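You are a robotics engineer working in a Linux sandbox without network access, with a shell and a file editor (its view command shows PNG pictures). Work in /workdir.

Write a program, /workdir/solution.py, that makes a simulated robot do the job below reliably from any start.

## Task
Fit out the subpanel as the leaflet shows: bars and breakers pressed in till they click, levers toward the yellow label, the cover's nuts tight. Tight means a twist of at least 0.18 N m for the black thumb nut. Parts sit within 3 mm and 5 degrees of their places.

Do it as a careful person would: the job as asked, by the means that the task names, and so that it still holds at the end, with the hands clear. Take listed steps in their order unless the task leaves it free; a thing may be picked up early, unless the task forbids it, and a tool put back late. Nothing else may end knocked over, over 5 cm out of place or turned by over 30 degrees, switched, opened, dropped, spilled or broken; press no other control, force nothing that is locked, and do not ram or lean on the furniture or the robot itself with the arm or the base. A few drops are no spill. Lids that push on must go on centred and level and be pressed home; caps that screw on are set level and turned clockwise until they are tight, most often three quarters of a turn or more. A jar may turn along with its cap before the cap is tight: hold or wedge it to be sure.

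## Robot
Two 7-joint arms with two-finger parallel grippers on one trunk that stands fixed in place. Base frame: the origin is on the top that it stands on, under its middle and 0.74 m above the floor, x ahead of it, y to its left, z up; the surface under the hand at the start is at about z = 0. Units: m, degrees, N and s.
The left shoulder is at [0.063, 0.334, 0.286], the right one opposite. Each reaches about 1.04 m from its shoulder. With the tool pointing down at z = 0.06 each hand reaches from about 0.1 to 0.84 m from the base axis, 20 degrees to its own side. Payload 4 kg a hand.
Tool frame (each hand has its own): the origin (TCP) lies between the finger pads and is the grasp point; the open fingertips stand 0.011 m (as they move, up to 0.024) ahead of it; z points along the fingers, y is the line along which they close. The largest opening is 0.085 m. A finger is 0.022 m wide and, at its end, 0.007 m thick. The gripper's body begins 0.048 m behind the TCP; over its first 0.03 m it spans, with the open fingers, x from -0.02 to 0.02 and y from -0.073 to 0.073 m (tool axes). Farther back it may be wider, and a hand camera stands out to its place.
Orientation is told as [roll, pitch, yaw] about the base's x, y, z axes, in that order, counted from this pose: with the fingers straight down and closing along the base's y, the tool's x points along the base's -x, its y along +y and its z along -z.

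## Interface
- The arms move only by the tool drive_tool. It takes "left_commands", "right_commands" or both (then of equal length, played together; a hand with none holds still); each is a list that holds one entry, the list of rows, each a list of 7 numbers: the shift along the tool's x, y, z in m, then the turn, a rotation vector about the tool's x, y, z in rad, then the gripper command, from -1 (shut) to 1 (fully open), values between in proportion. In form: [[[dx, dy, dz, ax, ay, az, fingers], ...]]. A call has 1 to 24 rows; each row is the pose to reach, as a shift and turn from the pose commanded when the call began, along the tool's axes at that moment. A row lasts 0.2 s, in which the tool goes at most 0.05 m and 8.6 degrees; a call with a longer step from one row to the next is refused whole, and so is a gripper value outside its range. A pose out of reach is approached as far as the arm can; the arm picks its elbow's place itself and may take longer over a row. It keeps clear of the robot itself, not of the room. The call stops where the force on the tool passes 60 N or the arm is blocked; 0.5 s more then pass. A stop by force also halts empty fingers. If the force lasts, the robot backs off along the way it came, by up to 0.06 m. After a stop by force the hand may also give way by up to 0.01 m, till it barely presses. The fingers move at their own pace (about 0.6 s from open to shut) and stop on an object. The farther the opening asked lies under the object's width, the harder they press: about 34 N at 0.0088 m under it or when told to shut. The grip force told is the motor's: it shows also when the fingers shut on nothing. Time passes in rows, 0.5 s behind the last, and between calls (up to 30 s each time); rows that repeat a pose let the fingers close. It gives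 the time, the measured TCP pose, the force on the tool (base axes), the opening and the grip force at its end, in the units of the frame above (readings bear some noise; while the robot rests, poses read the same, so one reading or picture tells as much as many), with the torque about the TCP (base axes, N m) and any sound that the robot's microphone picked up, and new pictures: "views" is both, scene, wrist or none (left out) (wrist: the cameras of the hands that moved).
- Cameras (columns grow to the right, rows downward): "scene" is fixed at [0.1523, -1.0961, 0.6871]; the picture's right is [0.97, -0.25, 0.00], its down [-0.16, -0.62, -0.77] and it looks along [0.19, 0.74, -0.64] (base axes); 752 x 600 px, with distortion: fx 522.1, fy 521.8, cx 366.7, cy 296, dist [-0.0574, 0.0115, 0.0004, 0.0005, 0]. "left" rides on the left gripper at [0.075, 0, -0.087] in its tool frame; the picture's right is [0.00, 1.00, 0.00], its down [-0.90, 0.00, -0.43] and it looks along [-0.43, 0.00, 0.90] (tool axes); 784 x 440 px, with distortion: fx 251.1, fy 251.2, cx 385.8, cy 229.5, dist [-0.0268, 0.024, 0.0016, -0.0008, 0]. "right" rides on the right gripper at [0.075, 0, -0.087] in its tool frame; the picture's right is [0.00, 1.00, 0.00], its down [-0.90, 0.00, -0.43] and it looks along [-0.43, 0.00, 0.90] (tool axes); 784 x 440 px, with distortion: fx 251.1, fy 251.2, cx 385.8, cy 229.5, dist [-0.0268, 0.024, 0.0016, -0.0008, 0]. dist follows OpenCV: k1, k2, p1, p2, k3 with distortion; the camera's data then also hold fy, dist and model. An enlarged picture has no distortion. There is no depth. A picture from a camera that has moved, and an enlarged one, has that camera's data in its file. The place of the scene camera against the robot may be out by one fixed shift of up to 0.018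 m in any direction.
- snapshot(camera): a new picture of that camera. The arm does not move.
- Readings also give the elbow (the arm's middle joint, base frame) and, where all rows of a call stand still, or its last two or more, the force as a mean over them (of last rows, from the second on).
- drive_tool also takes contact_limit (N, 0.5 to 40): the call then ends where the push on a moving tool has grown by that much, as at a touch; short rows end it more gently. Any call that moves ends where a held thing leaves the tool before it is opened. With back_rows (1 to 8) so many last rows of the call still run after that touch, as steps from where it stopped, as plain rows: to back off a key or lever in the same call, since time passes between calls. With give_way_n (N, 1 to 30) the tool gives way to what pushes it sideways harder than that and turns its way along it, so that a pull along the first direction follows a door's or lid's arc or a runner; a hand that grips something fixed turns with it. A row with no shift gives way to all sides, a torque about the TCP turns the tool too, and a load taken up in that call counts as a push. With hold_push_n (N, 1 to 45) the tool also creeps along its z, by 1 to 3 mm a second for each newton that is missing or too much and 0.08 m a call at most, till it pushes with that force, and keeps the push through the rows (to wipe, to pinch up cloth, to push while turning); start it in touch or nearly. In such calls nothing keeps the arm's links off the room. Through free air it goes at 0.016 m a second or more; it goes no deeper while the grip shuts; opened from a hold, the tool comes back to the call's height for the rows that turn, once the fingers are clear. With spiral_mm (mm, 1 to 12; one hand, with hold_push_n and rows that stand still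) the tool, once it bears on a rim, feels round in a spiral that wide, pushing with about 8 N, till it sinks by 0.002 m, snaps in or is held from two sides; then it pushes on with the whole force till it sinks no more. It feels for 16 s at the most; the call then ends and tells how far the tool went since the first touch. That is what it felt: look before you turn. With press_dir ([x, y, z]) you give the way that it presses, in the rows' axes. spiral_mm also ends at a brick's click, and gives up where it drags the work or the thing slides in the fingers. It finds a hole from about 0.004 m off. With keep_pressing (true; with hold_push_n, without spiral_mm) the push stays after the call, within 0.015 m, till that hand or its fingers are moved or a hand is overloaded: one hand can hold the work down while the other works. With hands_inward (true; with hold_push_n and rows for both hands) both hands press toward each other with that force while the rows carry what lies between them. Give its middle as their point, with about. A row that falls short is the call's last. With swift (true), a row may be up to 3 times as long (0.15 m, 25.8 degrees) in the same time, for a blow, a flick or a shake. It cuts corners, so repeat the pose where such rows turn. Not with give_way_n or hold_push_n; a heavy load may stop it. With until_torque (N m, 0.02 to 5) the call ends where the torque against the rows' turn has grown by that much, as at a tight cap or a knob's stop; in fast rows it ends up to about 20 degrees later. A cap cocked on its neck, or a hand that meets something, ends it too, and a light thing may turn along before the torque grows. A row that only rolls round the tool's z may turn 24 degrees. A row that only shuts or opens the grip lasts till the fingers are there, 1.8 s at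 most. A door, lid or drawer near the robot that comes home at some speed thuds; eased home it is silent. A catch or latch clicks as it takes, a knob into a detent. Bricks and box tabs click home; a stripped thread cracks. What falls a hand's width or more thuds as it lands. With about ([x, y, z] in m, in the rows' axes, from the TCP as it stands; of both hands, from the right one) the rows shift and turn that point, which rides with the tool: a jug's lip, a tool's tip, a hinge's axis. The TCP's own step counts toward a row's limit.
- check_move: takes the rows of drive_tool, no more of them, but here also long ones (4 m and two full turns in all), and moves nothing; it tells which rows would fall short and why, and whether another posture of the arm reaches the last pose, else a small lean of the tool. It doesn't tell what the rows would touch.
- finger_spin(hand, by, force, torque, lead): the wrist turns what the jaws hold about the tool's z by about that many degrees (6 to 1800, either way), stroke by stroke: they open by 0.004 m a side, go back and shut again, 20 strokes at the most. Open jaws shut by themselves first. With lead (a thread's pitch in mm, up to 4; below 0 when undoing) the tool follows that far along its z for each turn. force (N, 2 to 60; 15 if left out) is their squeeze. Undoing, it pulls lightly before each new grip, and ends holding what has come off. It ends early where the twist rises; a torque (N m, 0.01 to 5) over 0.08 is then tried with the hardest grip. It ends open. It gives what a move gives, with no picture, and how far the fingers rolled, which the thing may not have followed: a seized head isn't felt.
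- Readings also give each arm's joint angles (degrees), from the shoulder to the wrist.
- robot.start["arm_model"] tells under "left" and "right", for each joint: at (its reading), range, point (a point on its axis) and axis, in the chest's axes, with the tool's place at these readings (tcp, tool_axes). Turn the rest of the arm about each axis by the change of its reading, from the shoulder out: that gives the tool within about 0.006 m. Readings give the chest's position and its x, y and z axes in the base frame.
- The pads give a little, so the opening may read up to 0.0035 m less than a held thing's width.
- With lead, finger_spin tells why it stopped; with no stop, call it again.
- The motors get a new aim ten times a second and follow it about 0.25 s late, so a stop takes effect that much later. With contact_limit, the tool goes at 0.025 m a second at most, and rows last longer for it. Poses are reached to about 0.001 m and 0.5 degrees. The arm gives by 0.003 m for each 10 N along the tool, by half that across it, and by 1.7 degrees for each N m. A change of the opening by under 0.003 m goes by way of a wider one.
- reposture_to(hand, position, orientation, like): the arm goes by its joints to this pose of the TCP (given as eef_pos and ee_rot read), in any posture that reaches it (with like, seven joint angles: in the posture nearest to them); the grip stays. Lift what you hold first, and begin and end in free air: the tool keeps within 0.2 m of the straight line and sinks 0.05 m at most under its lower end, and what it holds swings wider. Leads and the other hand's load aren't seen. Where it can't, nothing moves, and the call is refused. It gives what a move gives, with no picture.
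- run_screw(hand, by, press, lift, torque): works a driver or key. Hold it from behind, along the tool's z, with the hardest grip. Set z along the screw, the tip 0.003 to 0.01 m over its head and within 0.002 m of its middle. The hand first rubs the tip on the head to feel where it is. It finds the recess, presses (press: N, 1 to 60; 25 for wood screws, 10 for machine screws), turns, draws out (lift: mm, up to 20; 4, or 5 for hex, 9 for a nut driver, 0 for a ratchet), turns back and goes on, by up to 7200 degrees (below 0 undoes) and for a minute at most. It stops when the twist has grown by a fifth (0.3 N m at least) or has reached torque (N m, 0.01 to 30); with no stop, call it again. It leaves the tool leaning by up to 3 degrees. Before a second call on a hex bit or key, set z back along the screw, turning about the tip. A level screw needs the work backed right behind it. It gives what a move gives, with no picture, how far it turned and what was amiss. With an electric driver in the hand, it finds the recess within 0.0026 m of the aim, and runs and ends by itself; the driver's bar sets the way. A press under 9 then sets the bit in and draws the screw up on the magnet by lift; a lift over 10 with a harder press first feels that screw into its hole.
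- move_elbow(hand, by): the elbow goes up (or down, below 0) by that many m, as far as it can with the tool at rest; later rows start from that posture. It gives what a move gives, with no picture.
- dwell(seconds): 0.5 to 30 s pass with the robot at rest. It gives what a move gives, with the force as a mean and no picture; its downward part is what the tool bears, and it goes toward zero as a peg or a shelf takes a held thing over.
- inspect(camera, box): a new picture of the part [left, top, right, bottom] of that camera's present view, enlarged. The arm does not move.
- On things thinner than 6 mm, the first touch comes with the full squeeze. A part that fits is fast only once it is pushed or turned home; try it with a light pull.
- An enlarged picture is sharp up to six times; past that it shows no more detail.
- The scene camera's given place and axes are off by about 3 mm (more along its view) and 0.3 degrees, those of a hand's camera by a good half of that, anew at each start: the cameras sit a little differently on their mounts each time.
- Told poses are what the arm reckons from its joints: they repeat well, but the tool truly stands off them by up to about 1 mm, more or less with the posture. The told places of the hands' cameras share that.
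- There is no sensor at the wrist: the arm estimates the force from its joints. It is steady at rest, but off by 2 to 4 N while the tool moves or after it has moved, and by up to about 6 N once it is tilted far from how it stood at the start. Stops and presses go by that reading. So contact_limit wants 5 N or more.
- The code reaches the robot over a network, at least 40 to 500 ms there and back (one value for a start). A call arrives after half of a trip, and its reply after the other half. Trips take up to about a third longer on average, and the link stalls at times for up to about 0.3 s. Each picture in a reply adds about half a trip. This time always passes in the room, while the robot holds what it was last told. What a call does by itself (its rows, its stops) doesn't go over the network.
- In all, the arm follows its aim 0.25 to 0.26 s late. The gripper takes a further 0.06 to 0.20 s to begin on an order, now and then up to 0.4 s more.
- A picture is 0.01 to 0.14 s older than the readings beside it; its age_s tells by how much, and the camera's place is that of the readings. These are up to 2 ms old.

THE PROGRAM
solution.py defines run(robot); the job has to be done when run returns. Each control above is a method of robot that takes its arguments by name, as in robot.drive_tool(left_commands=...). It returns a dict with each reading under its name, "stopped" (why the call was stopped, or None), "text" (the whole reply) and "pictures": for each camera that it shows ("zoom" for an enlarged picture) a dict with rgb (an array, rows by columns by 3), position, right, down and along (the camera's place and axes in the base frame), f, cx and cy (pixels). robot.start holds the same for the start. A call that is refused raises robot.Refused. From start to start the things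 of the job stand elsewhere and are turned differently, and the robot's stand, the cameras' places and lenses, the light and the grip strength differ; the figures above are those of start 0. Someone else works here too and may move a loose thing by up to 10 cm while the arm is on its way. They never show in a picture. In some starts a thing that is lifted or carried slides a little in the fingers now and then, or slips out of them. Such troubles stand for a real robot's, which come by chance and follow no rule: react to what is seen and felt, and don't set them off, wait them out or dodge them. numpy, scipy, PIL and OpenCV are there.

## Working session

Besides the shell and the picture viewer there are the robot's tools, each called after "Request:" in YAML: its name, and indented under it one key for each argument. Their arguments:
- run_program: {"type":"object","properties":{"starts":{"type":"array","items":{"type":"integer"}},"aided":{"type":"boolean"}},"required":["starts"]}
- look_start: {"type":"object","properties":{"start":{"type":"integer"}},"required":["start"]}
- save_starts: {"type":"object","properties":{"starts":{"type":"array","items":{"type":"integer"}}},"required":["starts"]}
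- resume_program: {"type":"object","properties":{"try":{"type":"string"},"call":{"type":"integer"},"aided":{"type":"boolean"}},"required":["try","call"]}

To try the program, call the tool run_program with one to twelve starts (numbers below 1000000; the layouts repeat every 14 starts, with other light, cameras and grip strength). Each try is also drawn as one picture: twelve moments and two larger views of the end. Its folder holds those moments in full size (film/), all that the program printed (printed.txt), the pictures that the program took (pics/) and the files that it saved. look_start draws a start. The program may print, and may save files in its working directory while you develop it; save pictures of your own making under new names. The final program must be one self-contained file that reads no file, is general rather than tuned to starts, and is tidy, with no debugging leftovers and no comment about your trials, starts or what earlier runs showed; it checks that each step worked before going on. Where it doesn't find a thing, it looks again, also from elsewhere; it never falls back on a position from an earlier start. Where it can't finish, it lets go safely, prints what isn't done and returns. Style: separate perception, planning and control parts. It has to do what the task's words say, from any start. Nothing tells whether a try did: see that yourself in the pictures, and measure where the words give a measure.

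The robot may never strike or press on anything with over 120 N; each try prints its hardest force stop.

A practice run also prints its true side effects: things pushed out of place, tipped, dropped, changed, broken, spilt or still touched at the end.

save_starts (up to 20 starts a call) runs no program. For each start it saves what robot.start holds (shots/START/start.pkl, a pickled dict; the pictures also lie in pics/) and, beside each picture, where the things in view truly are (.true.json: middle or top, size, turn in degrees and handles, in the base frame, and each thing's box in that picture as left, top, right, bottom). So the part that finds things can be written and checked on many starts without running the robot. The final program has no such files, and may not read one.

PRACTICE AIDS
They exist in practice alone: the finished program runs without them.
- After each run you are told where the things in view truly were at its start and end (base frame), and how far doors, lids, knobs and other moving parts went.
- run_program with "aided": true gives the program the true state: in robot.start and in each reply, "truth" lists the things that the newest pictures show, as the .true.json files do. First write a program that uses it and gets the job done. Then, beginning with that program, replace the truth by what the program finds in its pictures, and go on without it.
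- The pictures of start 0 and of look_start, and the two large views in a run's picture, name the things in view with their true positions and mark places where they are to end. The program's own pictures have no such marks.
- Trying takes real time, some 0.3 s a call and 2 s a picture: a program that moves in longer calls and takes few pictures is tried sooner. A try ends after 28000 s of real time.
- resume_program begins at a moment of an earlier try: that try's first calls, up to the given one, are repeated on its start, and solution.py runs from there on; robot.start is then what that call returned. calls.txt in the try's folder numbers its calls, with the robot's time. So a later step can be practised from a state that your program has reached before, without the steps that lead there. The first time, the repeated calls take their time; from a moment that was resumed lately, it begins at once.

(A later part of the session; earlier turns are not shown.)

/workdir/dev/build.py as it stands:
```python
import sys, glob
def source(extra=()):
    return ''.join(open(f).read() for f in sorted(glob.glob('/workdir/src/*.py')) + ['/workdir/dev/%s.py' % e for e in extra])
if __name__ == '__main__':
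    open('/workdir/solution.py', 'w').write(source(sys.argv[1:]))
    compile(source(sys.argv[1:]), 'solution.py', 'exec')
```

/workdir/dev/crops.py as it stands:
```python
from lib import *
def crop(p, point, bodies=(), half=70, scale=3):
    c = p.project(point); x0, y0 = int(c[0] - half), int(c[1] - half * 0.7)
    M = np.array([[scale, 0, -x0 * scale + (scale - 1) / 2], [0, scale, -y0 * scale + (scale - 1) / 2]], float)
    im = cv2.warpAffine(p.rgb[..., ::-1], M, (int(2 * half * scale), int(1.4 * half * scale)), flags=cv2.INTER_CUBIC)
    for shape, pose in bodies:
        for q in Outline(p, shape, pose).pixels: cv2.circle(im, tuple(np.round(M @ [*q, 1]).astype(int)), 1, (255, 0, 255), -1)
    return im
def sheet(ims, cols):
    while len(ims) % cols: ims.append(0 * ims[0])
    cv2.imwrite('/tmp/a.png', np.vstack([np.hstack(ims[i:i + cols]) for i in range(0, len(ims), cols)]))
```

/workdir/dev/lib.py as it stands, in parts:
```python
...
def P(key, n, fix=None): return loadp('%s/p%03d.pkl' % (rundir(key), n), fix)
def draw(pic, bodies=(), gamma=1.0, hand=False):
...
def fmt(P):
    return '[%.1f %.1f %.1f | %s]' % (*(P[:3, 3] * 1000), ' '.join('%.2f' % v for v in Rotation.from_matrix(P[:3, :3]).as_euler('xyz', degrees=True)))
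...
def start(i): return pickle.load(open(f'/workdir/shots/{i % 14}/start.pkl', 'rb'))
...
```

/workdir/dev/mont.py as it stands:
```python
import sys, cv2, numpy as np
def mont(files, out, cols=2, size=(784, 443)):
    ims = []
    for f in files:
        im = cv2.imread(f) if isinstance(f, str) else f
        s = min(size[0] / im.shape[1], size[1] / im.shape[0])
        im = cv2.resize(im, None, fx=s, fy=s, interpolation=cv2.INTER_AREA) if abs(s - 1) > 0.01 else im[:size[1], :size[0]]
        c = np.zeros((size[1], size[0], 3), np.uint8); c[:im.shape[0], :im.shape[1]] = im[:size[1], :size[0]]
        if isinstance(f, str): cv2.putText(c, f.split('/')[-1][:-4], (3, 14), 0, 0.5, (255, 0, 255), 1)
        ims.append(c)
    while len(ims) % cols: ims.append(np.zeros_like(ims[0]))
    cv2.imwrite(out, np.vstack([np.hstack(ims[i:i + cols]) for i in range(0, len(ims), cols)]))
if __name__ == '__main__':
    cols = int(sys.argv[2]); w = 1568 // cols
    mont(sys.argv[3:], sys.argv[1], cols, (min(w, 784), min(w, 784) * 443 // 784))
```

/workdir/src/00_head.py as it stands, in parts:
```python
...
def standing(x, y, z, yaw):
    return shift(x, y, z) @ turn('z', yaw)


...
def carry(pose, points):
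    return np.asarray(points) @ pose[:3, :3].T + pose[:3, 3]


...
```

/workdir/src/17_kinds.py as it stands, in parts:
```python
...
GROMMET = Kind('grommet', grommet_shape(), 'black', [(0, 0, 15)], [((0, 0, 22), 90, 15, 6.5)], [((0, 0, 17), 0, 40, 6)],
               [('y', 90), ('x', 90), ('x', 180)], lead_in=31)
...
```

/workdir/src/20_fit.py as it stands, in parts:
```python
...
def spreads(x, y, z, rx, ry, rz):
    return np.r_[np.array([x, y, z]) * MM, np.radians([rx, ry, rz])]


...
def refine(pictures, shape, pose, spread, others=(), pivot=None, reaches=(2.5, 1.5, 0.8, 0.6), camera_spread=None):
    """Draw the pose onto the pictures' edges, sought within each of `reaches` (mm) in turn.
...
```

```bash
cd /workdir; cat runs/017_start3/printed.txt | cut -c1-230 | sed 's/stopped: stopped in row/row/; s/the force on the tool changed by as much//' | head -230
```

```text
  39 c23 housing [345.9 220.9 0.1 | 0.0 -0.1 89.4] 0.96 (4.0s)
  39 c23 leaflet [497.0 165.0 0.0 | 54.0 0.0 -90.0] 0.57 
  39 c23 find p6 
        cover [286.6 -212.2 0.2 | -0.1 0.0 1.8] 0.99
        green breaker [329.9 478.4 2.0 | 0.0 0.0 -89.9] 0.93
        green bar [205.5 702.4 0.9 | 0.0 0.0 142.7] 0.85
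        blue breaker [333.3 554.7 2.7 | 0.0 0.0 175.7] 0.96
        blue breaker [96.0 520.4 0.7 | 0.0 -0.0 68.5] 0.96
        red breaker [238.3 470.2 1.7 | -0.0 0.0 37.7] 0.95
        red breaker [399.6 749.6 0.7 | -0.0 -0.0 7.5] 0.89
        yellow breaker [425.6 515.0 1.6 | -0.0 0.0 -89.6] 0.95
        yellow breaker [328.1 734.7 1.2 | 0.0 -0.0 75.1] 0.92
        grommet [43.8 602.5 1.4 | 0.0 0.0 68.5] 0.96
        grommet [126.7 213.3 0.2 | -0.0 -0.0 172.4] 0.96
        thumb nut [188.4 608.6 1.3 | -0.0 0.0 -5.3] 0.95
        thumb nut [153.9 413.0 1.2 | -0.0 0.0 -5.3] 0.92
        white bar [190.2 -13.7 1.9 | 0.0 0.0 160.5] 0.70 (10.1s)
  39 c23 == green bar ('left', '[205.5 702.4 0.9 | 0.0 0.0 142.7]', 'seat', 'hold 0 cost 19') 
  78 c35 calib p9 [345.5 220.9 0.1 | 0.0 -0.1 89.4] 0.93 fix [-0.1 -0.6  0.8] [-0.01 -0.09 -0.04] 
  78 c35 label -1.00 
  78 c35 == green bar ('left', '[205.5 702.4 0.9 | 0.0 0.0 142.7]', 'seat', 'hold 0 cost 12') 
  86 c39    resting p10 [205.6 702.8 0.0 | 0.0 0.0 142.6] d [0.1 -0.3 -0.9 | -0.0 -0.0 -0.1] 0.93 
  93 c42    resting p11 [205.6 702.8 -0.4 | -0.0 0.0 142.6] d [0.0 -0.0 -0.4 | -0.0 0.0 0.0] 0.90 
 103 c48    picked w 8.9 (8.4) off [0.2 0.0 -0.2 | 0.0 0.0 0.0] 
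 110 c52    held p12 [0.8 -0.1 0.4 | 0.0 0.2 -0.0] 0.82 
 110 c52    housing p12 [0.2 0.3 -0.3 | 0.0 -0.0 -0.0] 0.89 
 118 c57    held p13 [0.1 0.1 0.2 | 0.0 -0.1 0.1] 0.86 
 118 c57    housing p13 [0.4 -0.0 0.2 | 0.0 -0.0 -0.1] 0.76 
 124 c61      drive_tool 8 row 8 (left hand):  | heard: snap | F [-0.1, -1.1, 1.3] z 72.7 w 8.9 
 124 c61    press True at [-0.0 -0.3 0.6 | 0.1 0.2 0.2] 
 127 c64    housing p14 [-0.4 -0.0 -0.1 | 0.0 -0.0 0.1] 0.90 
 127 c64    in seat p14 [-0.1 -0.1 0.2 | -0.2 0.2 0.2] 
 127 c64 == white bar ('left', '[190.2 -13.7 1.9 | 0.0 0.0 160.5]', 'seat', 'hold 0 cost 8') 
 133 c67    resting p15 [189.4 -14.7 0.8 | 0.0 -0.0 160.5] d [0.5 1.2 -1.1 | -0.0 -0.0 0.1] 0.93 
 140 c70    resting p16 [189.3 -14.6 0.7 | 0.0 -0.0 160.5] d [0.0 -0.1 -0.1 | -0.0 -0.0 -0.0] 0.88 
 150 c76    picked w 8.9 (8.4) off [0.2 0.0 -0.0 | 0.0 0.0 0.0] 
 155 c79    held p17 [-0.7 0.1 0.3 | -0.0 1.0 -0.0] 0.70 
 155 c79    housing p17 [-0.3 -0.3 -0.1 | -0.0 0.0 0.1] 0.91 
 161 c82    held p18 [-0.2 0.1 0.1 | 0.0 0.3 0.0] 0.94 
 161 c82    housing p18 [0.3 0.3 0.0 | 0.0 -0.0 0.0] 0.89 
 167 c86      drive_tool 8 row 9 (left hand):  | heard: snap | F [-0.3, 1.4, 1.4] z 73.2 w 8.9 
 167 c86    press True at [0.0 -0.2 1.2 | 0.1 -0.6 -0.1] 
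 170 c89    housing p19 [-0.4 -0.1 0.1 | -0.0 -0.0 0.0] 0.91 
 170 c89    in seat p19 [0.2 0.0 1.0 | 0.1 -0.5 -0.1] 
 170 c89 == green breaker ('left', '[329.9 478.4 2.0 | 0.0 0.0 -89.9]', 'seat', 'hold 0 cost 6') 
 175 c92    resting p20 [329.9 478.7 2.8 | 0.0 0.0 -89.9] d [-0.3 -0.0 0.8 | 0.0 0.0 0.0] 0.86 
 182 c95    resting p21 [330.0 478.7 2.9 | 0.0 0.0 -89.8] d [0.0 0.1 0.1 | 0.0 0.0 0.1] 0.93 
 193 c101    picked w 50.0 (49.8) off [0.8 0.0 0.2 | 0.0 0.0 0.0] 
 196 c104    held p22 [0.0 -0.1 0.3 | -0.1 -0.5 -0.2] 0.86 
 196 c104    housing p22 [-0.6 0.1 -0.4 | 0.0 0.0 0.0] 0.95 
 204 c109    held p23 [-0.0 0.2 0.2 | -0.1 -0.1 -0.1] 0.86 
 204 c109    housing p23 [0.3 -0.0 0.1 | 0.0 0.0 -0.0] 0.87 
 210 c113      drive_tool 8 row 10 (left hand): the force on the tool changed by as muc | heard: snap | F [-1.5, -1.3, -6.7] z 92.7 w 50.0 
 210 c113    press True at [-0.8 -0.2 0.0 | -0.0 0.3 -0.2] 
 213 c116    housing p24 [-0.3 0.1 -0.0 | 0.0 -0.0 -0.0] 0.87 
 213 c116    in seat p24 [0.0 0.1 -0.4 | 0.0 -0.4 -0.3] 
 213 c116 == red breaker ('left', '[399.6 749.6 0.7 | -0.0 -0.0 7.5]', 'seat', 'hold 0 cost 12') 
 218 c119    resting p25 [399.1 749.5 -0.4 | 0.0 -0.0 7.6] d [-0.5 -0.0 -1.1 | 0.0 -0.0 0.2] 0.84 
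 225 c122    resting p26 [399.2 749.6 -0.5 | 0.0 -0.2 7.7] d [0.2 0.1 -0.1 | 0.0 -0.1 0.0] 0.90 
 236 c128    picked w 50.0 (49.8) off [0.6 0.0 -0.8 | 0.0 0.0 0.0] 
 240 c131    held p27 [-0.2 0.0 1.2 | 0.0 -0.7 -0.1] 0.94 
 240 c131    housing p27 [-0.3 -0.2 0.3 | 0.0 0.0 -0.0] 0.95 
 246 c134    held p28 [-0.2 -0.1 0.2 | -0.0 0.0 0.0] 0.89 
 246 c134    housing p28 [0.1 -0.0 -0.2 | 0.0 0.0 -0.0] 0.90 
 252 c138      drive_tool 8 row 11 (left hand): the force on the tool changed by as muc | heard: snap | F [2.2, -2.3, -1.5] z 92.8 w 50.0 
 252 c138    press True at [-0.3 0.1 0.2 | 0.1 0.4 0.1] 
 255 c141    housing p29 [-0.1 0.1 0.2 | 0.0 -0.0 0.0] 0.93 
 255 c141    in seat p29 [-0.1 0.1 -0.4 | -0.0 -0.2 0.1] 
 255 c141 == yellow breaker ('left', '[425.6 515.0 1.6 | -0.0 0.0 -89.6]', 'seat', 'hold 0 cost 10') 
 260 c144    resting p30 [424.6 514.9 2.4 | -0.0 0.1 -89.8] d [0.1 -1.0 0.8 | 0.0 0.0 -0.2] 0.91 
 266 c147    resting p31 [424.8 515.2 2.2 | -0.0 0.2 -89.8] d [-0.3 0.1 -0.2 | -0.0 0.1 0.0] 0.88 
 275 c151    picked w 50.0 (49.8) off [-0.6 0.0 0.4 | 0.0 0.0 0.0] 
 279 c154    held p32 [1.1 0.2 0.3 | -0.1 -0.1 -0.1] 0.92 
 279 c154    housing p32 [-0.3 -0.1 0.2 | -0.0 0.0 0.0] 0.92 
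 287 c159    held p33 [0.1 -0.2 0.0 | 0.1 -0.2 -0.0] 0.91 
 287 c159    housing p33 [0.3 0.2 -0.0 | -0.0 0.0 -0.0] 0.90 
 293 c163      drive_tool 8 row 11 (left hand): the force on the tool changed by as muc | heard: snap | F [0.1, -1.8, -2.8] z 92.6 w 50.0 
 293 c163    press True at [-0.2 0.3 -0.2 | 0.0 -0.1 0.0] 
 296 c166    housing p34 [-0.2 -0.1 0.0 | 0.0 0.0 -0.0] 0.94 
 296 c166    in seat p34 [-0.1 0.0 -0.4 | 0.0 -0.1 0.1] 
 296 c166 == blue breaker ('left', '[333.3 554.7 2.7 | 0.0 0.0 175.7]', 'seat', 'hold 0 cost 16') 
 300 c169    resting p35 [332.2 555.3 2.8 | -0.0 -0.0 176.0] d [1.1 -0.6 0.1 | -0.0 -0.0 0.2] 0.81 
 307 c172    resting p36 [332.2 555.3 3.0 | -0.0 -0.1 176.0] d [-0.1 0.0 0.2 | -0.0 -0.1 -0.0] 0.87 
 318 c178    picked w 50.0 (49.8) off [0.5 0.0 -0.2 | 0.0 0.0 0.0] 
 327 c181    held p37 [0.7 0.6 0.6 | 0.1 -0.3 0.1] 0.86 
 327 c181    housing p37 [-0.3 0.1 -0.1 | -0.1 -0.1 -0.0] 0.94 
 334 c184    held p38 [-0.9 -0.3 0.8 | -0.0 0.4 0.3] 0.77 
 334 c184    housing p38 [0.1 0.0 0.1 | -0.0 -0.0 0.0] 0.86 
 340 c188      drive_tool 8 row 12 (left hand): the force on the tool changed by as muc | heard: snap | F [3.5, -3.3, -1.3] z 92.6 w 50.0 
 340 c188    press True at [0.8 -0.3 -0.7 | -0.1 -0.1 -0.1] 
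 343 c191    housing p39 [0.0 -0.1 -0.3 | -0.0 -0.0 -0.0] 0.89 
 343 c191    in seat p39 [-0.0 0.0 -0.3 | 0.0 0.2 0.2] 
 343 c191 == red breaker ('left', '[238.3 470.2 1.7 | -0.0 0.0 37.7]', 'relay [185.0 144.0 0.0 | 0.0 0.0 0.0]', 'hold 4 cost 5') (1.3s)
 348 c194    resting p40 [238.8 470.5 2.8 | 0.0 0.0 37.5] d [0.7 -0.1 1.2 | 0.0 0.0 -0.2] 0.96 
 355 c197    resting p41 [238.8 470.7 3.1 | 0.1 0.0 37.5] d [0.1 0.2 0.3 | 0.1 0.0 -0.0] 0.95 
 365 c203    picked w 24.8 (24.5) off [-0.6 0.0 0.4 | 0.0 0.0 0.0] 
 371 c207    held p42 [0.1 0.4 -0.2 | 0.1 0.1 -0.2] 0.93 
 381 c211      drive_tool 6 row 8 (left hand):  | heard: None | F [-2.1, -0.1, 2.5] z 55.3 w 24.8 
 385 c213 == red breaker ('right', '[185.0 144.0 0.0 | 0.0 0.0 0.0]', 'seat', 'hold 0 cost 30') 
 412 c225 calib p45 [345.4 221.1 -0.1 | -0.1 0.1 -90.7] 0.92 fix [ 0.   1.1 -2.6] [-0.16 -0.04  0.18] (1.1s)
 412 c225 == red breaker ('right', '[185.0 144.0 0.0 | 0.0 0.0 0.0]', 'seat', 'hold 0 cost 11') 
 417 c228    resting p46 [184.7 144.0 -1.2 | 0.0 -0.1 -0.3] d [-0.3 0.0 -1.2 | 0.0 -0.1 -0.3] 0.97 
 423 c231    resting p47 [184.9 144.0 -0.6 | 0.0 -0.2 -0.1] d [0.2 -0.0 0.5 | 0.0 -0.1 0.1] 0.94 
 434 c237    picked w 50.0 (49.8) off [0.9 0.0 -0.3 | 0.0 0.0 0.0] 
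 439 c240    held p48 [0.1 -0.0 0.5 | 0.0 -0.2 0.1] 0.91 
 439 c240    housing p48 [0.1 0.1 0.1 | 0.0 0.0 -0.0] 0.95 
 448 c245    held p49 [-0.2 -0.1 0.7 | 0.1 0.5 0.0] 0.83 
 448 c245    housing p49 [0.1 -0.1 0.1 | 0.0 -0.0 0.0] 0.88 
 454 c249      drive_tool 8 row 12 (right hand): the force on the tool changed by as mu | heard: None | F [-0.3, -0.6, 2.1] z 93.9 w 50.0 
 457 c250      drive_tool 16 row 9 (right hand): the force on the tool changed by as muc | heard: snap | F [0.6, -0.3, 3.4] z 92.4 w 50.0 
 457 c250    press True at [0.5 0.3 -0.7 | 0.0 -0.1 -0.2] 
 459 c253    housing p50 [-0.1 0.2 -0.1 | -0.0 -0.0 -0.0] 0.93 
 459 c253    in seat p50 [0.0 0.0 -0.2 | 0.0 0.2 -0.0] 
 459 c253 == blue breaker ('left', '[96.0 520.4 0.7 | 0.0 -0.0 68.5]', 'relay [185.0 135.0 0.0 | 0.0 0.0 0.0]', 'hold 4 cost 7') 
 473 c258    resting p51 [95.7 520.1 -1.1 | 0.0 0.0 68.5] d [-0.4 0.1 -1.8 | 0.0 0.0 0.1] 0.95 
 480 c261    resting p52 [95.8 519.9 -1.0 | 0.0 0.1 68.2] d [-0.1 -0.2 0.1 | -0.0 0.0 -0.3] 0.91 
 490 c267    picked w 74.8 (75.0) off [0.2 0.0 0.7 | 0.0 0.0 0.0] 
 498 c271    held p53 [-0.4 0.1 -0.3 | 0.2 -0.0 -0.4] 0.88 
 508 c275      drive_tool 6 row 7 (left hand):  | heard: None | F [0.0, -0.3, 1.2] z 28.6 w 74.8 
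 511 c277 == blue breaker ('right', '[185.0 135.0 0.0 | 0.0 0.0 0.0]', 'seat', 'hold 0 cost 28') 
 528 c284    resting p54 [185.6 135.5 -0.8 | 0.0 0.0 -0.5] d [0.6 0.5 -0.8 | 0.0 0.0 -0.5] 0.87 
 535 c287    resting p55 [185.5 135.5 -0.6 | 0.0 0.2 -0.5] d [-0.1 0.1 0.2 | 0.0 0.1 0.0] 0.97 
 546 c293    picked w 50.0 (49.8) off [-0.2 0.0 0.1 | 0.0 0.0 0.0] 
 551 c296    held p56 [0.2 -0.2 0.1 | -0.1 -0.4 -0.1] 0.89 
 551 c296    housing p56 [0.4 0.2 -0.1 | -0.0 0.0 0.0] 0.96 
 559 c301    held p57 [-0.2 -0.1 -0.1 | 0.1 -0.1 -0.2] 0.88 
 559 c301    housing p57 [0.0 0.2 0.7 | -0.0 -0.0 0.0] 0.91 
 566 c305      drive_tool 8 row 12 (right hand): the force on the tool changed by as mu | heard: snap | F [0.2, 1.0, -0.7] z 92.4 w 50.0 
 566 c305    press True at [-0.9 0.4 -0.5 | 0.1 0.3 -0.0] 
 569 c308    housing p58 [-0.5 -0.3 -0.2 | 0.0 -0.0 0.0] 0.96 
 569 c308    in seat p58 [0.0 0.0 -0.2 | 0.0 -0.1 -0.3] 
 569 c308 == yellow breaker ('left', '[328.1 734.7 1.2 | 0.0 -0.0 75.1]', 'seat', 'hold 0 cost 24') 
 580 c313    resting p59 [327.8 734.7 -1.2 | 0.0 -0.0 75.2] d [-0.0 0.3 -2.4 | 0.0 0.0 0.1] 0.87 
 586 c316    resting p60 [327.9 734.6 -1.3 | 0.0 0.0 75.1] d [-0.1 -0.1 -0.1 | 0.0 0.0 -0.1] 0.93 
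 597 c322    picked w 50.0 (49.8) off [0.0 0.0 0.0 | 0.0 0.0 0.0] 
 604 c326    held p61 [0.2 0.4 0.4 | -0.0 -0.4 -0.0] 0.90 
 604 c326    housing p61 [-0.4 -0.4 -0.6 | -0.0 0.1 0.1] 0.93 
 612 c331    held p62 [-0.4 -0.2 0.2 | 0.2 0.0 0.1] 0.91 
 612 c331    housing p62 [0.0 0.1 0.4 | 0.0 0.0 0.0] 0.86 
 618 c335      drive_tool 8 row 11 (left hand): the force on the tool changed by as muc | heard: snap | F [1.6, 0.8, -2.6] z 93.0 w 50.0 
 618 c335    press True at [-0.3 -0.1 0.1 | -0.1 -0.1 0.1] 
 621 c338    housing p63 [-0.4 0.1 0.0 | 0.0 -0.0 -0.0] 0.97 
 621 c338    in seat p63 [0.1 0.0 -0.4 | 0.0 -0.3 0.1] 
 621 c338 == grommet ('left', '[43.8 602.5 1.4 | 0.0 0.0 68.5]', 'seat', 'hold 0 cost 12') 
 630 c342    resting p64 [41.5 602.9 2.0 | 0.0 0.0 68.3] d [-0.5 2.3 0.6 | 0.0 0.0 -0.3] 0.74 
 637 c345    resting p65 [40.5 603.6 5.0 | -0.0 0.0 67.6] d [0.3 1.1 3.0 | -0.0 0.0 -0.6] 0.82 
 647 c351    picked w 15.1 (15.0) off [0.3 0.0 0.5 | 0.0 0.0 0.0] 
 654 c355    held p66 [0.1 0.0 0.0 | 0.0 0.1 -0.1] 0.75 
 654 c355    housing p66 [0.2 0.4 -0.7 | -0.0 0.0 -0.0] 0.77 
 660 c360    held p67 [0.0 -0.1 0.0 | 0.1 0.1 -0.0] 0.75 
 660 c360    housing p67 [-0.2 0.2 0.2 | -0.0 -0.0 0.0] 0.69 
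 669 c364      drive_tool 8 row 22 (left hand): the force on the tool changed by as muc | heard: None | F [0.9, -1.4, 2.1] z 86.9 w 15.1 
 671 c365      drive_tool 16 row 6 (left hand):  | heard: None | F [2.8, -1.1, 1.8] z 87.0 w 15.1 
 671 c365    press False at [0.1 2.2 4.5 | 0.4 0.1 0.4] 
 673 c367    held p68 [3.5 0.1 3.0 | -0.0 -7.6 0.1] 0.79 
 673 c367    housing p68 [-0.1 -0.0 -0.1 | -0.0 -0.0 -0.0] 0.73 
 680 c371      drive_tool 8 row 15 (left hand): the force on the tool changed by as muc | heard: None | F [0.5, 1.1, 0.3] z 99.8 w 15.1 
 683 c372      drive_tool 16 row 15 (left hand): the force on the tool changed by as muc | heard: None | F [3.0, -1.8, 0.8] z 86.1 w 15.1 
 683 c372    press True at [0.1 3.3 1.3 | 0.5 0.0 -0.1] 
 686 c375    housing p69 [0.0 0.0 -0.2 | 0.0 0.0 0.0] 0.70 
 686 c375    in seat p69 [-0.2 0.4 -0.0 | -0.1 -0.0 0.0] 
 686 c375 == grommet ('right', '[126.7 213.3 0.2 | -0.0 -0.0 172.4]', 'relay [194.0 144.0 0.0 | 0.0 0.0 180.0]', 'hold 4 cost 4') 
 702 c381    resting p70 [126.0 213.6 -0.6 | -0.0 -0.0 172.6] d [0.7 -0.2 -0.9 | -0.0 -0.0 0.2] 0.97 
 708 c384    resting p71 [126.0 213.6 -1.0 | -0.0 -0.0 172.6] d [0.1 0.0 -0.3 | -0.0 0.0 0.0] 0.98 
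 719 c390    picked w 40.0 (40.0) off [0.2 0.0 -0.1 | 0.0 0.0 0.0] 
 721 c393    held p72 [-0.1 -0.0 0.3 | -0.1 -0.7 0.1] 0.92 
 731 c397      drive_tool 6 row 9 (right hand): the force on the tool changed by as muc | heard: None | F [0.7, -1.0, 1.2] z 32.4 w 40.0 
 735 c399 == grommet ('right', '[194.0 144.0 0.0 | 0.0 0.0 180.0]', 'seat', 'hold 0 cost 14') 
 741 c402    resting p73 [195.1 145.0 -0.2 | 0.0 0.0 180.0] d [-1.1 -1.0 -0.2 | 0.0 0.0 -0.0] 0.78 
 748 c405    resting p74 [195.1 146.8 4.6 | 0.0 -0.0 179.8] d [-0.0 -1.8 4.8 | 0.0 -0.0 -0.1] 0.83 
 756 c409    picked w 15.1 (15.0) off [0.0 0.0 0.2 | 0.0 0.0 0.0] 
 762 c412    held p75 [-0.2 -0.2 4.0 | 0.1 -1.9 -0.1] 0.89 
 762 c412    housing p75 [-0.4 -0.6 0.7 | 0.0 -0.0 -0.1] 0.82 
 768 c417    held p76 [0.1 -0.3 -0.1 | -0.0 0.0 0.0] 0.81 
 768 c417    housing p76 [-0.1 0.3 0.6 | 0.0 0.0 -0.1] 0.74 
 775 c419      drive_tool 8 row 24 (right hand): the force on the tool changed by as mu | heard: None | F [3.7, 1.6, 1.4] z 86.6 w 15.1 
 777 c420      drive_tool 16 row 8 (right hand): the force on the tool changed by as muc | heard: None | F [3.6, -0.4, 2.9] z 86.4 w 15.1 
 777 c420    press True at [-0.7 -1.9 0.5 | -0.2 0.1 -0.2] 
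 780 c423    housing p77 [0.3 0.1 -0.2 | 0.0 -0.0 0.1] 0.85 
 780 c423    in seat p77 [-0.5 -0.5 0.1 | 0.4 -0.1 -0.1] 
 780 c423 == cover ('right', '[286.6 -212.2 0.2 | -0.1 0.0 1.8]', 'seat', 'hold 0 cost 10') 
 785 c426    resting p78 [286.6 -210.6 3.3 | -0.1 0.0 1.6] d [0.1 1.6 3.1 | 0.0 0.0 -0.2] 0.84 
 792 c429    resting p79 [286.7 -210.7 3.2 | -0.0 0.1 1.6] d [0.0 -0.1 -0.1 | 0.0 0.0 -0.0] 0.85 
 800 c433    picked w 11.9 (11.0) off [0.2 0.0 0.2 | 0.0 0.0 0.0] 
 804 c436    held p80 [-0.1 -0.1 -0.0 | 0.2 -0.0 0.1] 0.74 
 804 c436    housing p80 [-0.1 -0.4 -0.5 | -0.0 0.0 0.2] 0.79 
 808 c439    held p81 [0.3 -0.2 0.1 | -0.1 0.1 0.0] 0.69 
 808 c439    housing p81 [0.1 0.2 -0.2 | -0.0 -0.0 -0.0] 0.66 
 817 c443      drive_tool 8 row 21 (right hand): the force on the tool changed by as mu | heard: None | F [1.0, -1.3, -0.2] z 102.5 w 11.9 
 819 c444      drive_tool 16 row 8 (right hand): the force on the tool changed by as muc | heard: None | F [0.7, -0.2, -0.8] z 102.4 w 11.9 
 819 c444    press True at [0.7 -0.1 -0.7 | 0.1 0.0 -0.0] 
 822 c447    housing p82 [-0.0 -0.2 0.0 | -0.0 -0.0 -0.1] 0.82 
 822 c447    in seat p82 [1.1 -0.1 -0.2 | -0.1 -0.3 -0.1] 
 822 c447 == thumb nut ('left', '[188.4 608.6 1.3 | -0.0 0.0 -5.3]', 'seat', 'hold 0 cost 21') 
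 835 c453    resting p83 [189.2 608.6 0.6 | -0.0 0.0 -10.7] d [0.8 0.1 -0.7 | -0.0 -0.0 -5.3] 0.91 
 842 c456    resting p84 [189.4 608.5 1.0 | -0.0 0.0 -16.0] d [0.2 -0.0 0.3 | -0.0 0.0 -5.3] 0.90 
 850 c460    picked w 26.7 (26.0) off [-0.4 0.0 -0.1 | 0.0 0.0 0.0] 
 855 c463    held p85 [0.0 0.1 0.2 | -0.0 0.1 -0.0] 0.88 
 855 c463    housing p85 [-0.4 0.8 -0.6 | 0.0 0.0 -0.1] 0.65 
 861 c468    held p86 [0.1 -0.0 0.2 | 0.0 0.1 0.0] 0.87 
 861 c468    housing p86 [0.2 -0.4 -0.4 | 0.0 0.0 -0.1] 0.62 
 867 c472      drive_tool 8 row 8 (left hand):  | heard: None | F [-0.7, -0.9, 1.4] z 118.5 w 26.7 
 869 c473      drive_tool 16 row 8 (left hand):  | heard: None | F [-2.6, -3.3, 2.1] z 113.7 w 26.7 
 869 c473    press True at [1.2 -0.2 3.5 | 0.4 -0.0 0.2] 
1093 c494      finger_spin  stopped: the twist at the wrist rose to the torque asked for | heard: None | F [-2.1, -0.9, 0.6] z 110.9 w 40.8 15.0
1095 c496    housing p87 [0.3 1.2 -0.0 | -0.0 -0.0 0.3] 0.58 
1095 c496    in seat p87 [0.0 0.0 -3.8 | 0.0 0.0 -0.0] 
1095 c496 == thumb nut ('right', '[153.9 413.0 1.2 | -0.0 0.0 -5.3]', 'relay [194.0 162.0 0.0 | 0.0 0.0 30.0]', 'hold 3 cost 6') (1.9s)
1120 c503    resting p88 [152.8 413.3 -0.9 | 0.0 0.0 -10.7] d [-1.1 0.1 -2.1 | 0.0 0.0 -5.3] 0.86 
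thumb nut: it lies otherwise than it seemed
1120 c503 == thumb nut ('right', '[152.8 413.3 -0.9 | 0.0 0.0 -10.7]', 'relay [194.0 234.0 0.0 | 0.0 0.0 60.0]', 'hold 3 cost 10') (1.9s)
thumb nut: the right arm has no free way
1120 c503 == thumb nut ('right', '[152.8 413.3 -0.9 | 0.0 0.0 -10.7]', 'relay [194.0 234.0 0.0 | 0.0 0.0 60.0]', 'hold 3 cost 10') (1.9s)
thumb nut: the right arm has no free way
1120 c503 == thumb nut ('right', '[152.8 413.3 -0.9 | 0.0 0.0 -10.7]', 'relay [194.0 234.0 0.0 | 0.0 0.0 60.0]', 'hold 3 cost 10') (1.8s)
thumb nut: the right arm has no free way
1120 c503 == thumb nut ('right', '[152.8 413.3 -0.9 | 0.0 0.0 -10.7]', 'relay [194.0 234.0 0.0 | 0.0 0.0 60.0]', 'hold 3 cost 10') (1.8s)
thumb nut: the right arm has no free way
1120 c503 == thumb nut ('right', '[152.8 413.3 -0.9 | 0.0 0.0 -10.7]', 'relay [194.0 234.0 0.0 | 0.0 0.0 60.0]', 'hold 3 cost 10') (1.8s)
thumb nut: the right arm has no free way
1120 c503 == thumb nut ('right', '[152.8 413.3 -0.9 | 0.0 0.0 -10.7]', 'relay [194.0 234.0 0.0 | 0.0 0.0 60.0]', 'hold 3 cost 10') (1.9s)
thumb nut: the right arm has no free way
1120 c503 == thumb nut ('right', '[152.8 413.3 -0.9 | 0.0 0.0 -10.7]', 'relay [194.0 234.0 0.0 | 0.0 0.0 60.0]', 'hold 3 cost 10') (1.9s)
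thumb nut: the right arm has no free way
1120 c503 == thumb nut ('right', '[152.8 413.3 -0.9 | 0.0 0.0 -10.7]', 'relay [194.0 234.0 0.0 | 0.0 0.0 60.0]', 'hold 3 cost 10') (1.9s)
thumb nut: the right arm has no free way
1120 c503 == thumb nut ('right', '[152.8 413.3 -0.9 | 0.0 0.0 -10.7]', 'relay [194.0 234.0 0.0 | 0.0 0.0 60.0]', 'hold 3 cost 10') (1.9s)
thumb nut: the right arm has no free way
Stopped, as the thumb nut could not be fitted. Not done: thumb nut.
```

View /workdir/runs/017_start3/film.png

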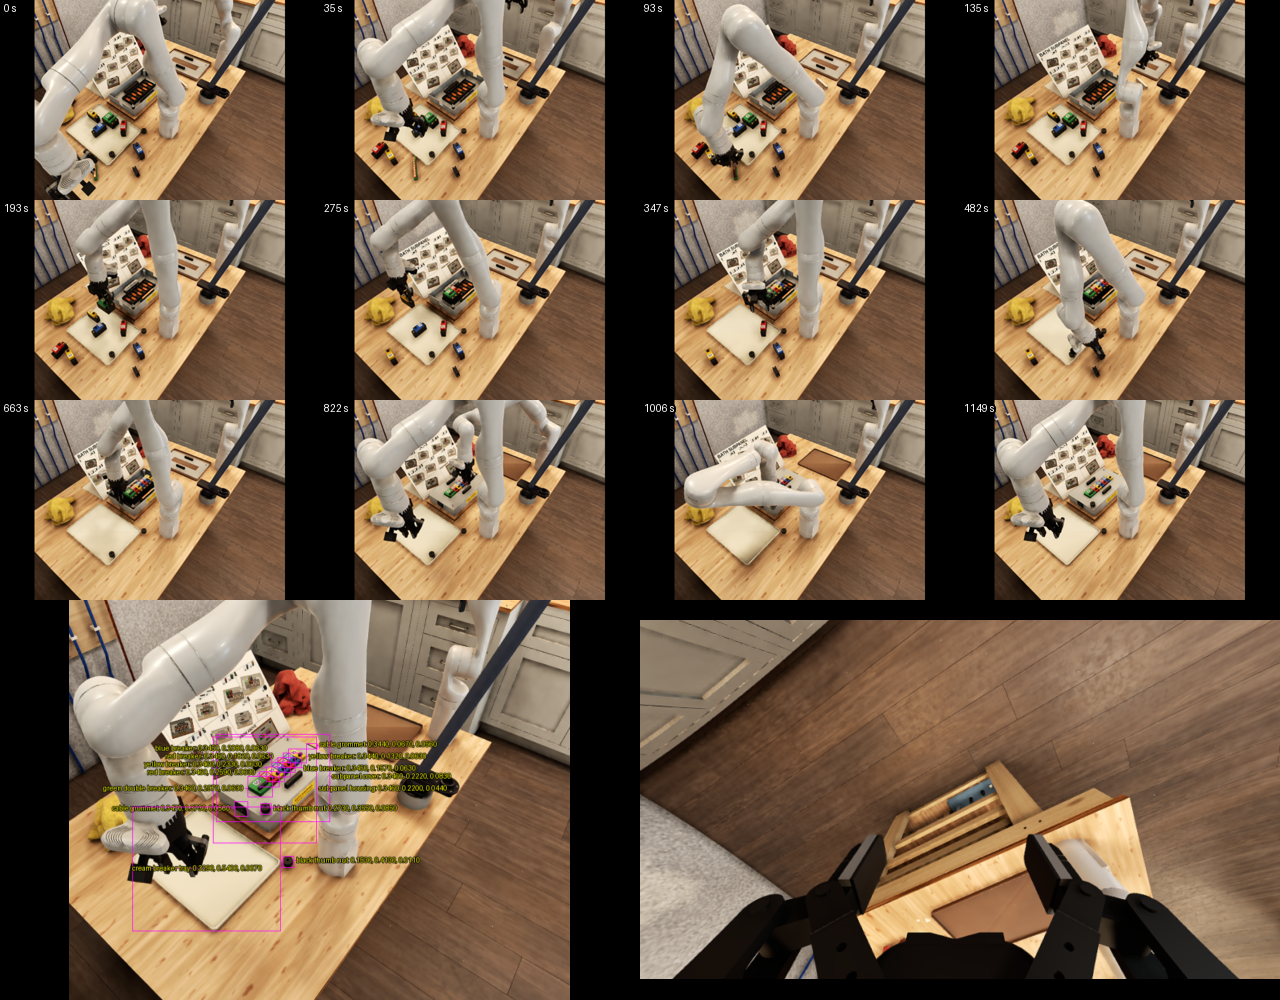

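```bash
cd /workdir && grep -v "^ *[0-9]* [a-z ]* ('" /tmp/mock0.txt | cut -c1-250 | uniq -c
```

```text
      1 layout 3
      1 The subpanel is fitted out.
      1 == layout 3 done 14 sim 1216 calls 456 pics 94 real 54 []
      1 layout 0
      9 green bar: the fingers did not close on it as they should
      1 Stopped, as the green bar could not be fitted. Not done: green bar, white bar, green breaker, red breaker, yellow breaker, blue breaker, red breaker, blue breaker, yellow breaker, grommet, grommet, cover, thumb nut, thumb nut.
      1 == layout 0 done 0 sim 303 calls 160 pics 35 real 24 []
      1 layout 1
      1 The subpanel is fitted out.
      1 == layout 1 done 14 sim 1073 calls 372 pics 82 real 46 []
      1 layout 2
      1    877 thumb nut None 0.2s
      1 thumb nut: none is in sight and within reach
      1    880 thumb nut None 0.2s
      1 thumb nut: none is in sight and within reach
      1    882 thumb nut None 0.2s
      1 thumb nut: none is in sight and within reach
      1    884 thumb nut None 0.2s
      1 thumb nut: none is in sight and within reach
      1    886 thumb nut None 0.2s
      1 thumb nut: none is in sight and within reach
      1    888 thumb nut None 0.2s
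      1 thumb nut: none is in sight and within reach
      1    890 thumb nut None 0.2s
      1 thumb nut: none is in sight and within reach
      1    892 thumb nut None 0.2s
      1 thumb nut: none is in sight and within reach
      1    894 thumb nut None 0.2s
      1 thumb nut: none is in sight and within reach
      1    896 thumb nut None 0.2s
      1 thumb nut: none is in sight and within reach
      1 Stopped, as the thumb nut could not be fitted. Not done: thumb nut.
      1 == layout 2 done 13 sim 901 calls 409 pics 92 real 62 []
      1 layout 4
      9 green bar: the fingers did not close on it as they should
      1 Stopped, as the green bar could not be fitted. Not done: green bar, white bar, green breaker, red breaker, yellow breaker, blue breaker, red breaker, blue breaker, yellow breaker, grommet, grommet, cover, thumb nut, thumb nut.
      1 == layout 4 done 0 sim 293 calls 157 pics 35 real 23 []
      1 layout 5
      1 The subpanel is fitted out.
      1 == layout 5 done 14 sim 1191 calls 435 pics 91 real 45 []
      1 layout 6
      1     44 green bar None 0.0s
      1 green bar: none is in sight and within reach
      1     48 green bar None 0.0s
      1 green bar: none is in sight and within reach
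      1     51 green bar None 0.0s
      1 green bar: none is in sight and within reach
      1     52 green bar None 0.0s
      1 green bar: none is in sight and within reach
      1     54 green bar None 0.0s
      1 green bar: none is in sight and within reach
      1     56 green bar None 0.0s
      1 green bar: none is in sight and within reach
      1     58 green bar None 0.0s
      1 green bar: none is in sight and within reach
      1     60 green bar None 0.0s
      1 green bar: none is in sight and within reach
      1     62 green bar None 0.0s
      1 green bar: none is in sight and within reach
      1     64 green bar None 0.0s
      1 green bar: none is in sight and within reach
      1 Stopped, as the green bar could not be fitted. Not done: green bar, white bar, green breaker, red breaker, yellow breaker, blue breaker, red breaker, blue breaker, yellow breaker, grommet, grommet, cover, thumb nut, thumb nut.
      1 == layout 6 done 0 sim 74 calls 53 pics 15 real 26 []
      1 layout 7
      1    966 thumb nut None 0.1s
      1 thumb nut: none is in sight and within reach
      1    971 thumb nut None 0.1s
      1 thumb nut: none is in sight and within reach
      1    973 thumb nut None 0.1s
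      1 thumb nut: none is in sight and within reach
      1    975 thumb nut None 0.1s
      1 thumb nut: none is in sight and within reach
      1    976 thumb nut None 0.1s
      1 thumb nut: none is in sight and within reach
      1    978 thumb nut None 0.1s
      1 thumb nut: none is in sight and within reach
      1    980 thumb nut None 0.1s
      1 thumb nut: none is in sight and within reach
      1    982 thumb nut None 0.1s
      1 thumb nut: none is in sight and within reach
      1    984 thumb nut None 0.1s
      1 thumb nut: none is in sight and within reach
      1    986 thumb nut None 0.1s
      1 thumb nut: none is in sight and within reach
      1 Stopped, as the thumb nut could not be fitted. Not done: thumb nut.
      1 == layout 7 done 13 sim 989 calls 431 pics 95 real 47 []
      1 layout 8
      1 green bar: the housing is not where it was
      6 white bar: the fingers did not close on it as they should
      1 /workdir/dev/mock.py:72: UserWarning: Gimbal lock detected. Setting third angle to zero since it is not possible to uniquely determine all angles.
      1   if w > self.w[s] + 1 * MM: self.drop(s)
      1 green breaker: the fingers did not close on it as they should
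      1    !! t=338 dropped green breaker from 0.200
      1       lies at [396.5 458.8 24.9 | 101.38 -90.00 0.00]
      1    447 green breaker None 0.0s
      1 green breaker: none is in sight and within reach
      1    569 green breaker None 0.0s
      1 green breaker: none is in sight and within reach
      1    695 green breaker None 0.0s
      1 green breaker: none is in sight and within reach
      1    821 green breaker None 0.0s
      1 green breaker: none is in sight and within reach
      1    946 green breaker None 0.0s
      1 green breaker: none is in sight and within reach
      1   1072 green breaker None 0.0s
      1 green breaker: none is in sight and within reach
      1   1198 green breaker None 0.0s
      1 green breaker: none is in sight and within reach
      1   1323 green breaker None 0.0s
      1 green breaker: none is in sight and within reach
      1   1449 green breaker None 0.0s
      1 green breaker: none is in sight and within reach
      1 Stopped, as the green breaker could not be fitted. Not done: green breaker, red breaker, yellow breaker, blue breaker, red breaker, blue breaker, yellow breaker, grommet, grommet, cover, thumb nut, thumb nut.
      1 == layout 8 done 2 sim 1458 calls 668 pics 177 real 108 ['dropped green breaker from 0.200']
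      1 layout 9
      9 green bar: the fingers did not close on it as they should
      1 Stopped, as the green bar could not be fitted. Not done: green bar, white bar, green breaker, red breaker, yellow breaker, blue breaker, red breaker, blue breaker, yellow breaker, grommet, grommet, cover, thumb nut, thumb nut.
      1 == layout 9 done 0 sim 300 calls 159 pics 35 real 24 []
      1 layout 10
      1 The subpanel is fitted out.
      1 == layout 10 done 14 sim 1120 calls 390 pics 85 real 42 []
      1 layout 11
      1 thumb nut: it lies otherwise than it seemed
      1 The subpanel is fitted out.
      1 == layout 11 done 14 sim 1296 calls 473 pics 95 real 60 []
      1 layout 12
      1     43 green bar None 0.1s
      1 green bar: none is in sight and within reach
      1 The subpanel is fitted out.
      1 == layout 12 done 14 sim 1228 calls 444 pics 92 real 55 []
      1 layout 13
      1 green bar: the housing is not where it was
      1 The subpanel is fitted out.
      1 == layout 13 done 14 sim 1179 calls 426 pics 91 real 49 []
```

```bash
cd /workdir && sed -n 468,510p runs/017_start3/calls.txt | cut -c1-200; python3 - <<'E'
import sys; sys.path.insert(0,'dev')
from lib import *
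s=start(3)
print(s['arm_model']['left']['range'])
E
ls runs/017_start3 | head -5; ls runs/017_start3 | wc -l
```

```text
468 861.2 s inspect
469 862.5 s drive_tool
470 863.5 s drive_tool
471 864.5 s drive_tool
472 866.8 s drive_tool
473 869.0 s drive_tool
474 870.5 s drive_tool
475 871.5 s drive_tool
476 872.5 s drive_tool
477 873.5 s drive_tool
478 874.7 s drive_tool
479 942.4 s finger_spin
480 943.7 s drive_tool
481 944.7 s drive_tool
482 945.7 s drive_tool
483 946.7 s drive_tool
484 1005.9 s finger_spin
485 1007.2 s drive_tool
486 1008.2 s drive_tool
487 1009.2 s drive_tool
488 1010.2 s drive_tool
489 1076.1 s finger_spin
490 1077.5 s drive_tool
491 1078.5 s drive_tool
492 1079.5 s drive_tool
493 1080.5 s drive_tool
494 1092.8 s finger_spin
495 1094.6 s drive_tool
496 1094.7 s inspect
497 1108.2 s reposture_to
498 1110.7 s reposture_to
499 1113.1 s reposture_to
500 1115.8 s reposture_to
501 1119.0 s reposture_to
502 1120.4 s drive_tool
503 1120.5 s inspect
504 1141.0 s reposture_to
505 1144.2 s reposture_to
506 1146.6 s reposture_to
507 1149.1 s reposture_to
[[-175.0, 175.0], [-126.0, 126.0], [-175.0, 175.0], [2.0, 145.0], [-175.0, 175.0], [-117.0, 117.0], [-175.0, 175.0]]
calls.txt
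film
film.png
p001.pkl
p002.pkl
114
```

```bash
cd /workdir && cat dev/mont.py; python3 - <<'E'
import sys; sys.path.insert(0,'dev')
from lib import *
from crops import sheet
ims=[cv2.resize(draw(P('017',n),gamma=0.6),(588,330)) for n in (64,65,66,67,68,69,73,74,75)]
sheet(ims,3)
E
```

```text
import sys, cv2, numpy as np
def mont(files, out, cols=2, size=(784, 443)):
    ims = []
    for f in files:
        im = cv2.imread(f) if isinstance(f, str) else f
        s = min(size[0] / im.shape[1], size[1] / im.shape[0])
        im = cv2.resize(im, None, fx=s, fy=s, interpolation=cv2.INTER_AREA) if abs(s - 1) > 0.01 else im[:size[1], :size[0]]
        c = np.zeros((size[1], size[0], 3), np.uint8); c[:im.shape[0], :im.shape[1]] = im[:size[1], :size[0]]
        if isinstance(f, str): cv2.putText(c, f.split('/')[-1][:-4], (3, 14), 0, 0.5, (255, 0, 255), 1)
        ims.append(c)
    while len(ims) % cols: ims.append(np.zeros_like(ims[0]))
    cv2.imwrite(out, np.vstack([np.hstack(ims[i:i + cols]) for i in range(0, len(ims), cols)]))
if __name__ == '__main__':
    cols = int(sys.argv[2]); w = 1568 // cols
    mont(sys.argv[3:], sys.argv[1], cols, (min(w, 784), min(w, 784) * 443 // 784))
```

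View /tmp/a.png

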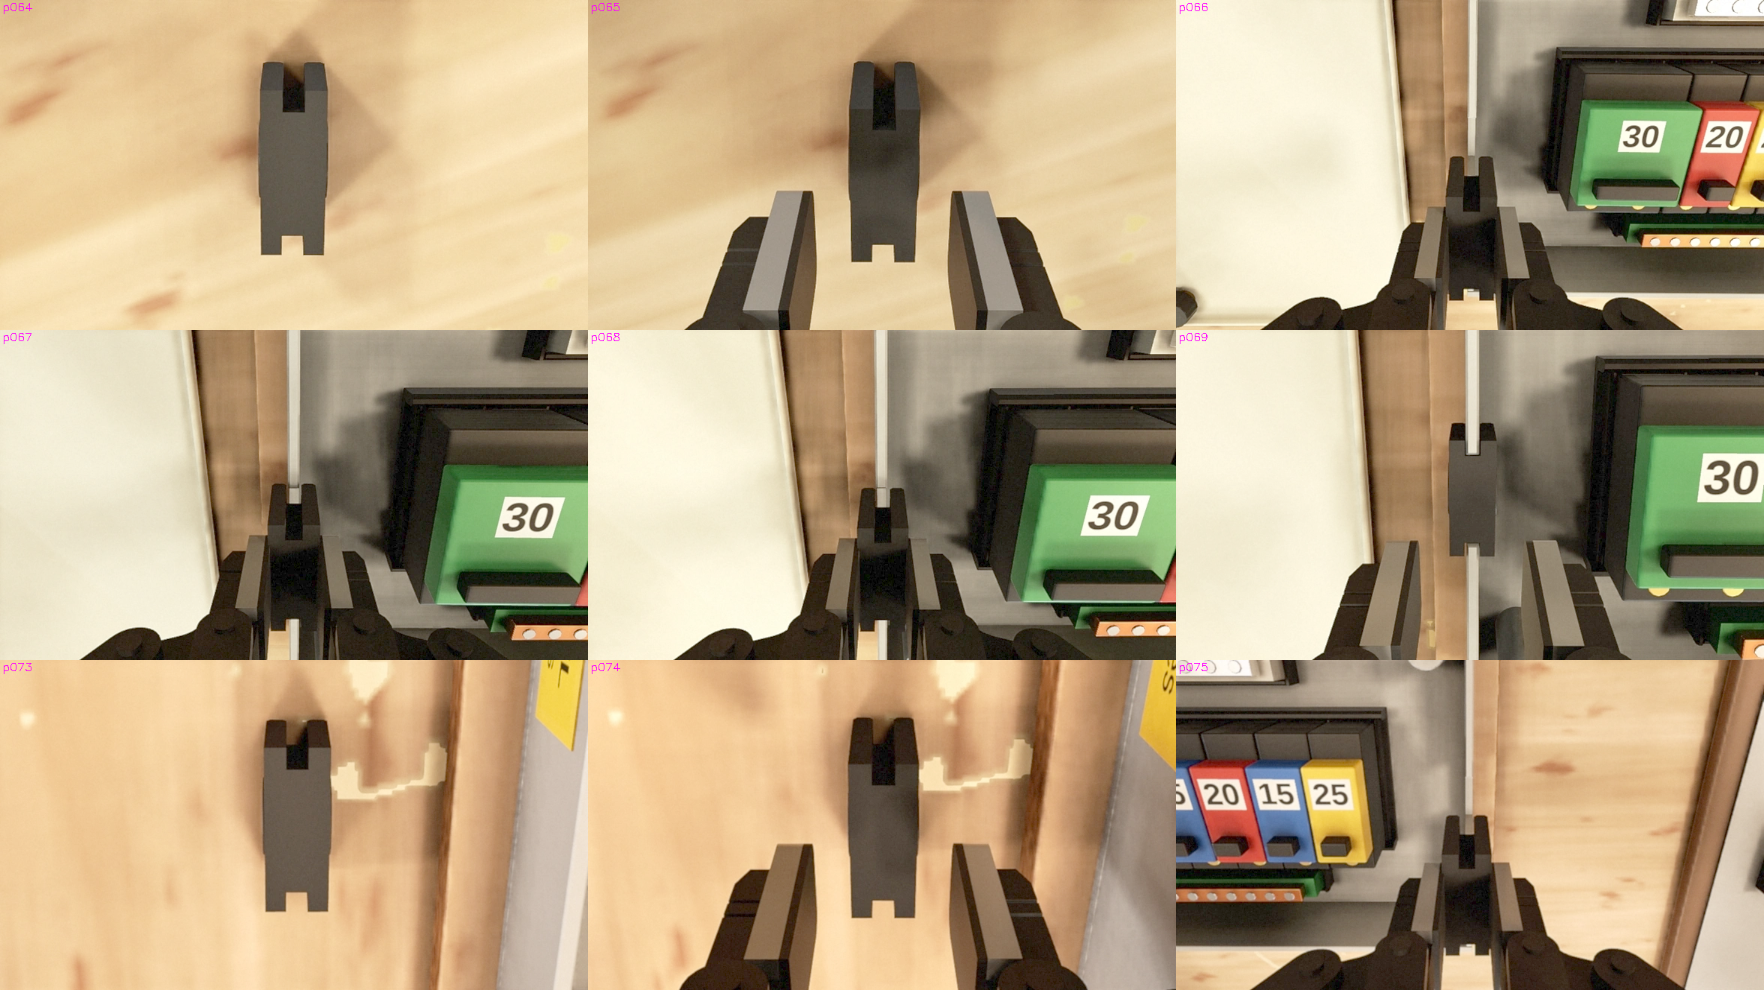

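```bash
cd /workdir && python3 - <<'E'
import sys; sys.path.insert(0,'dev')
from lib import *
from crops import sheet, crop
ims=[]
for ns,pose in (((73,74),standing(0.1945,0.1445,-0.0007,180)),((64,65),standing(0.043,0.603,-0.0007,68.3))):
    ps=[P('017',n) for n in ns]
    f=refine(ps,GROMMET.shape,pose,spreads(3,3,0.01,.1,.1,3))
    print(fmt(f.pose),f.score)
    for p in ps: ims.append(crop(p,carry(f.pose,GROMMET.shape.middle),[(GROMMET.shape,f.pose)],half=220,scale=1.5)[:,170:-170])
sheet(ims,4)
E
```

```text
[195.1 145.0 -0.7 | 0.01 0.01 179.95] 0.7704358334390906
[42.5 602.7 -0.7 | 0.00 0.00 68.05] 0.6613658902700544
```

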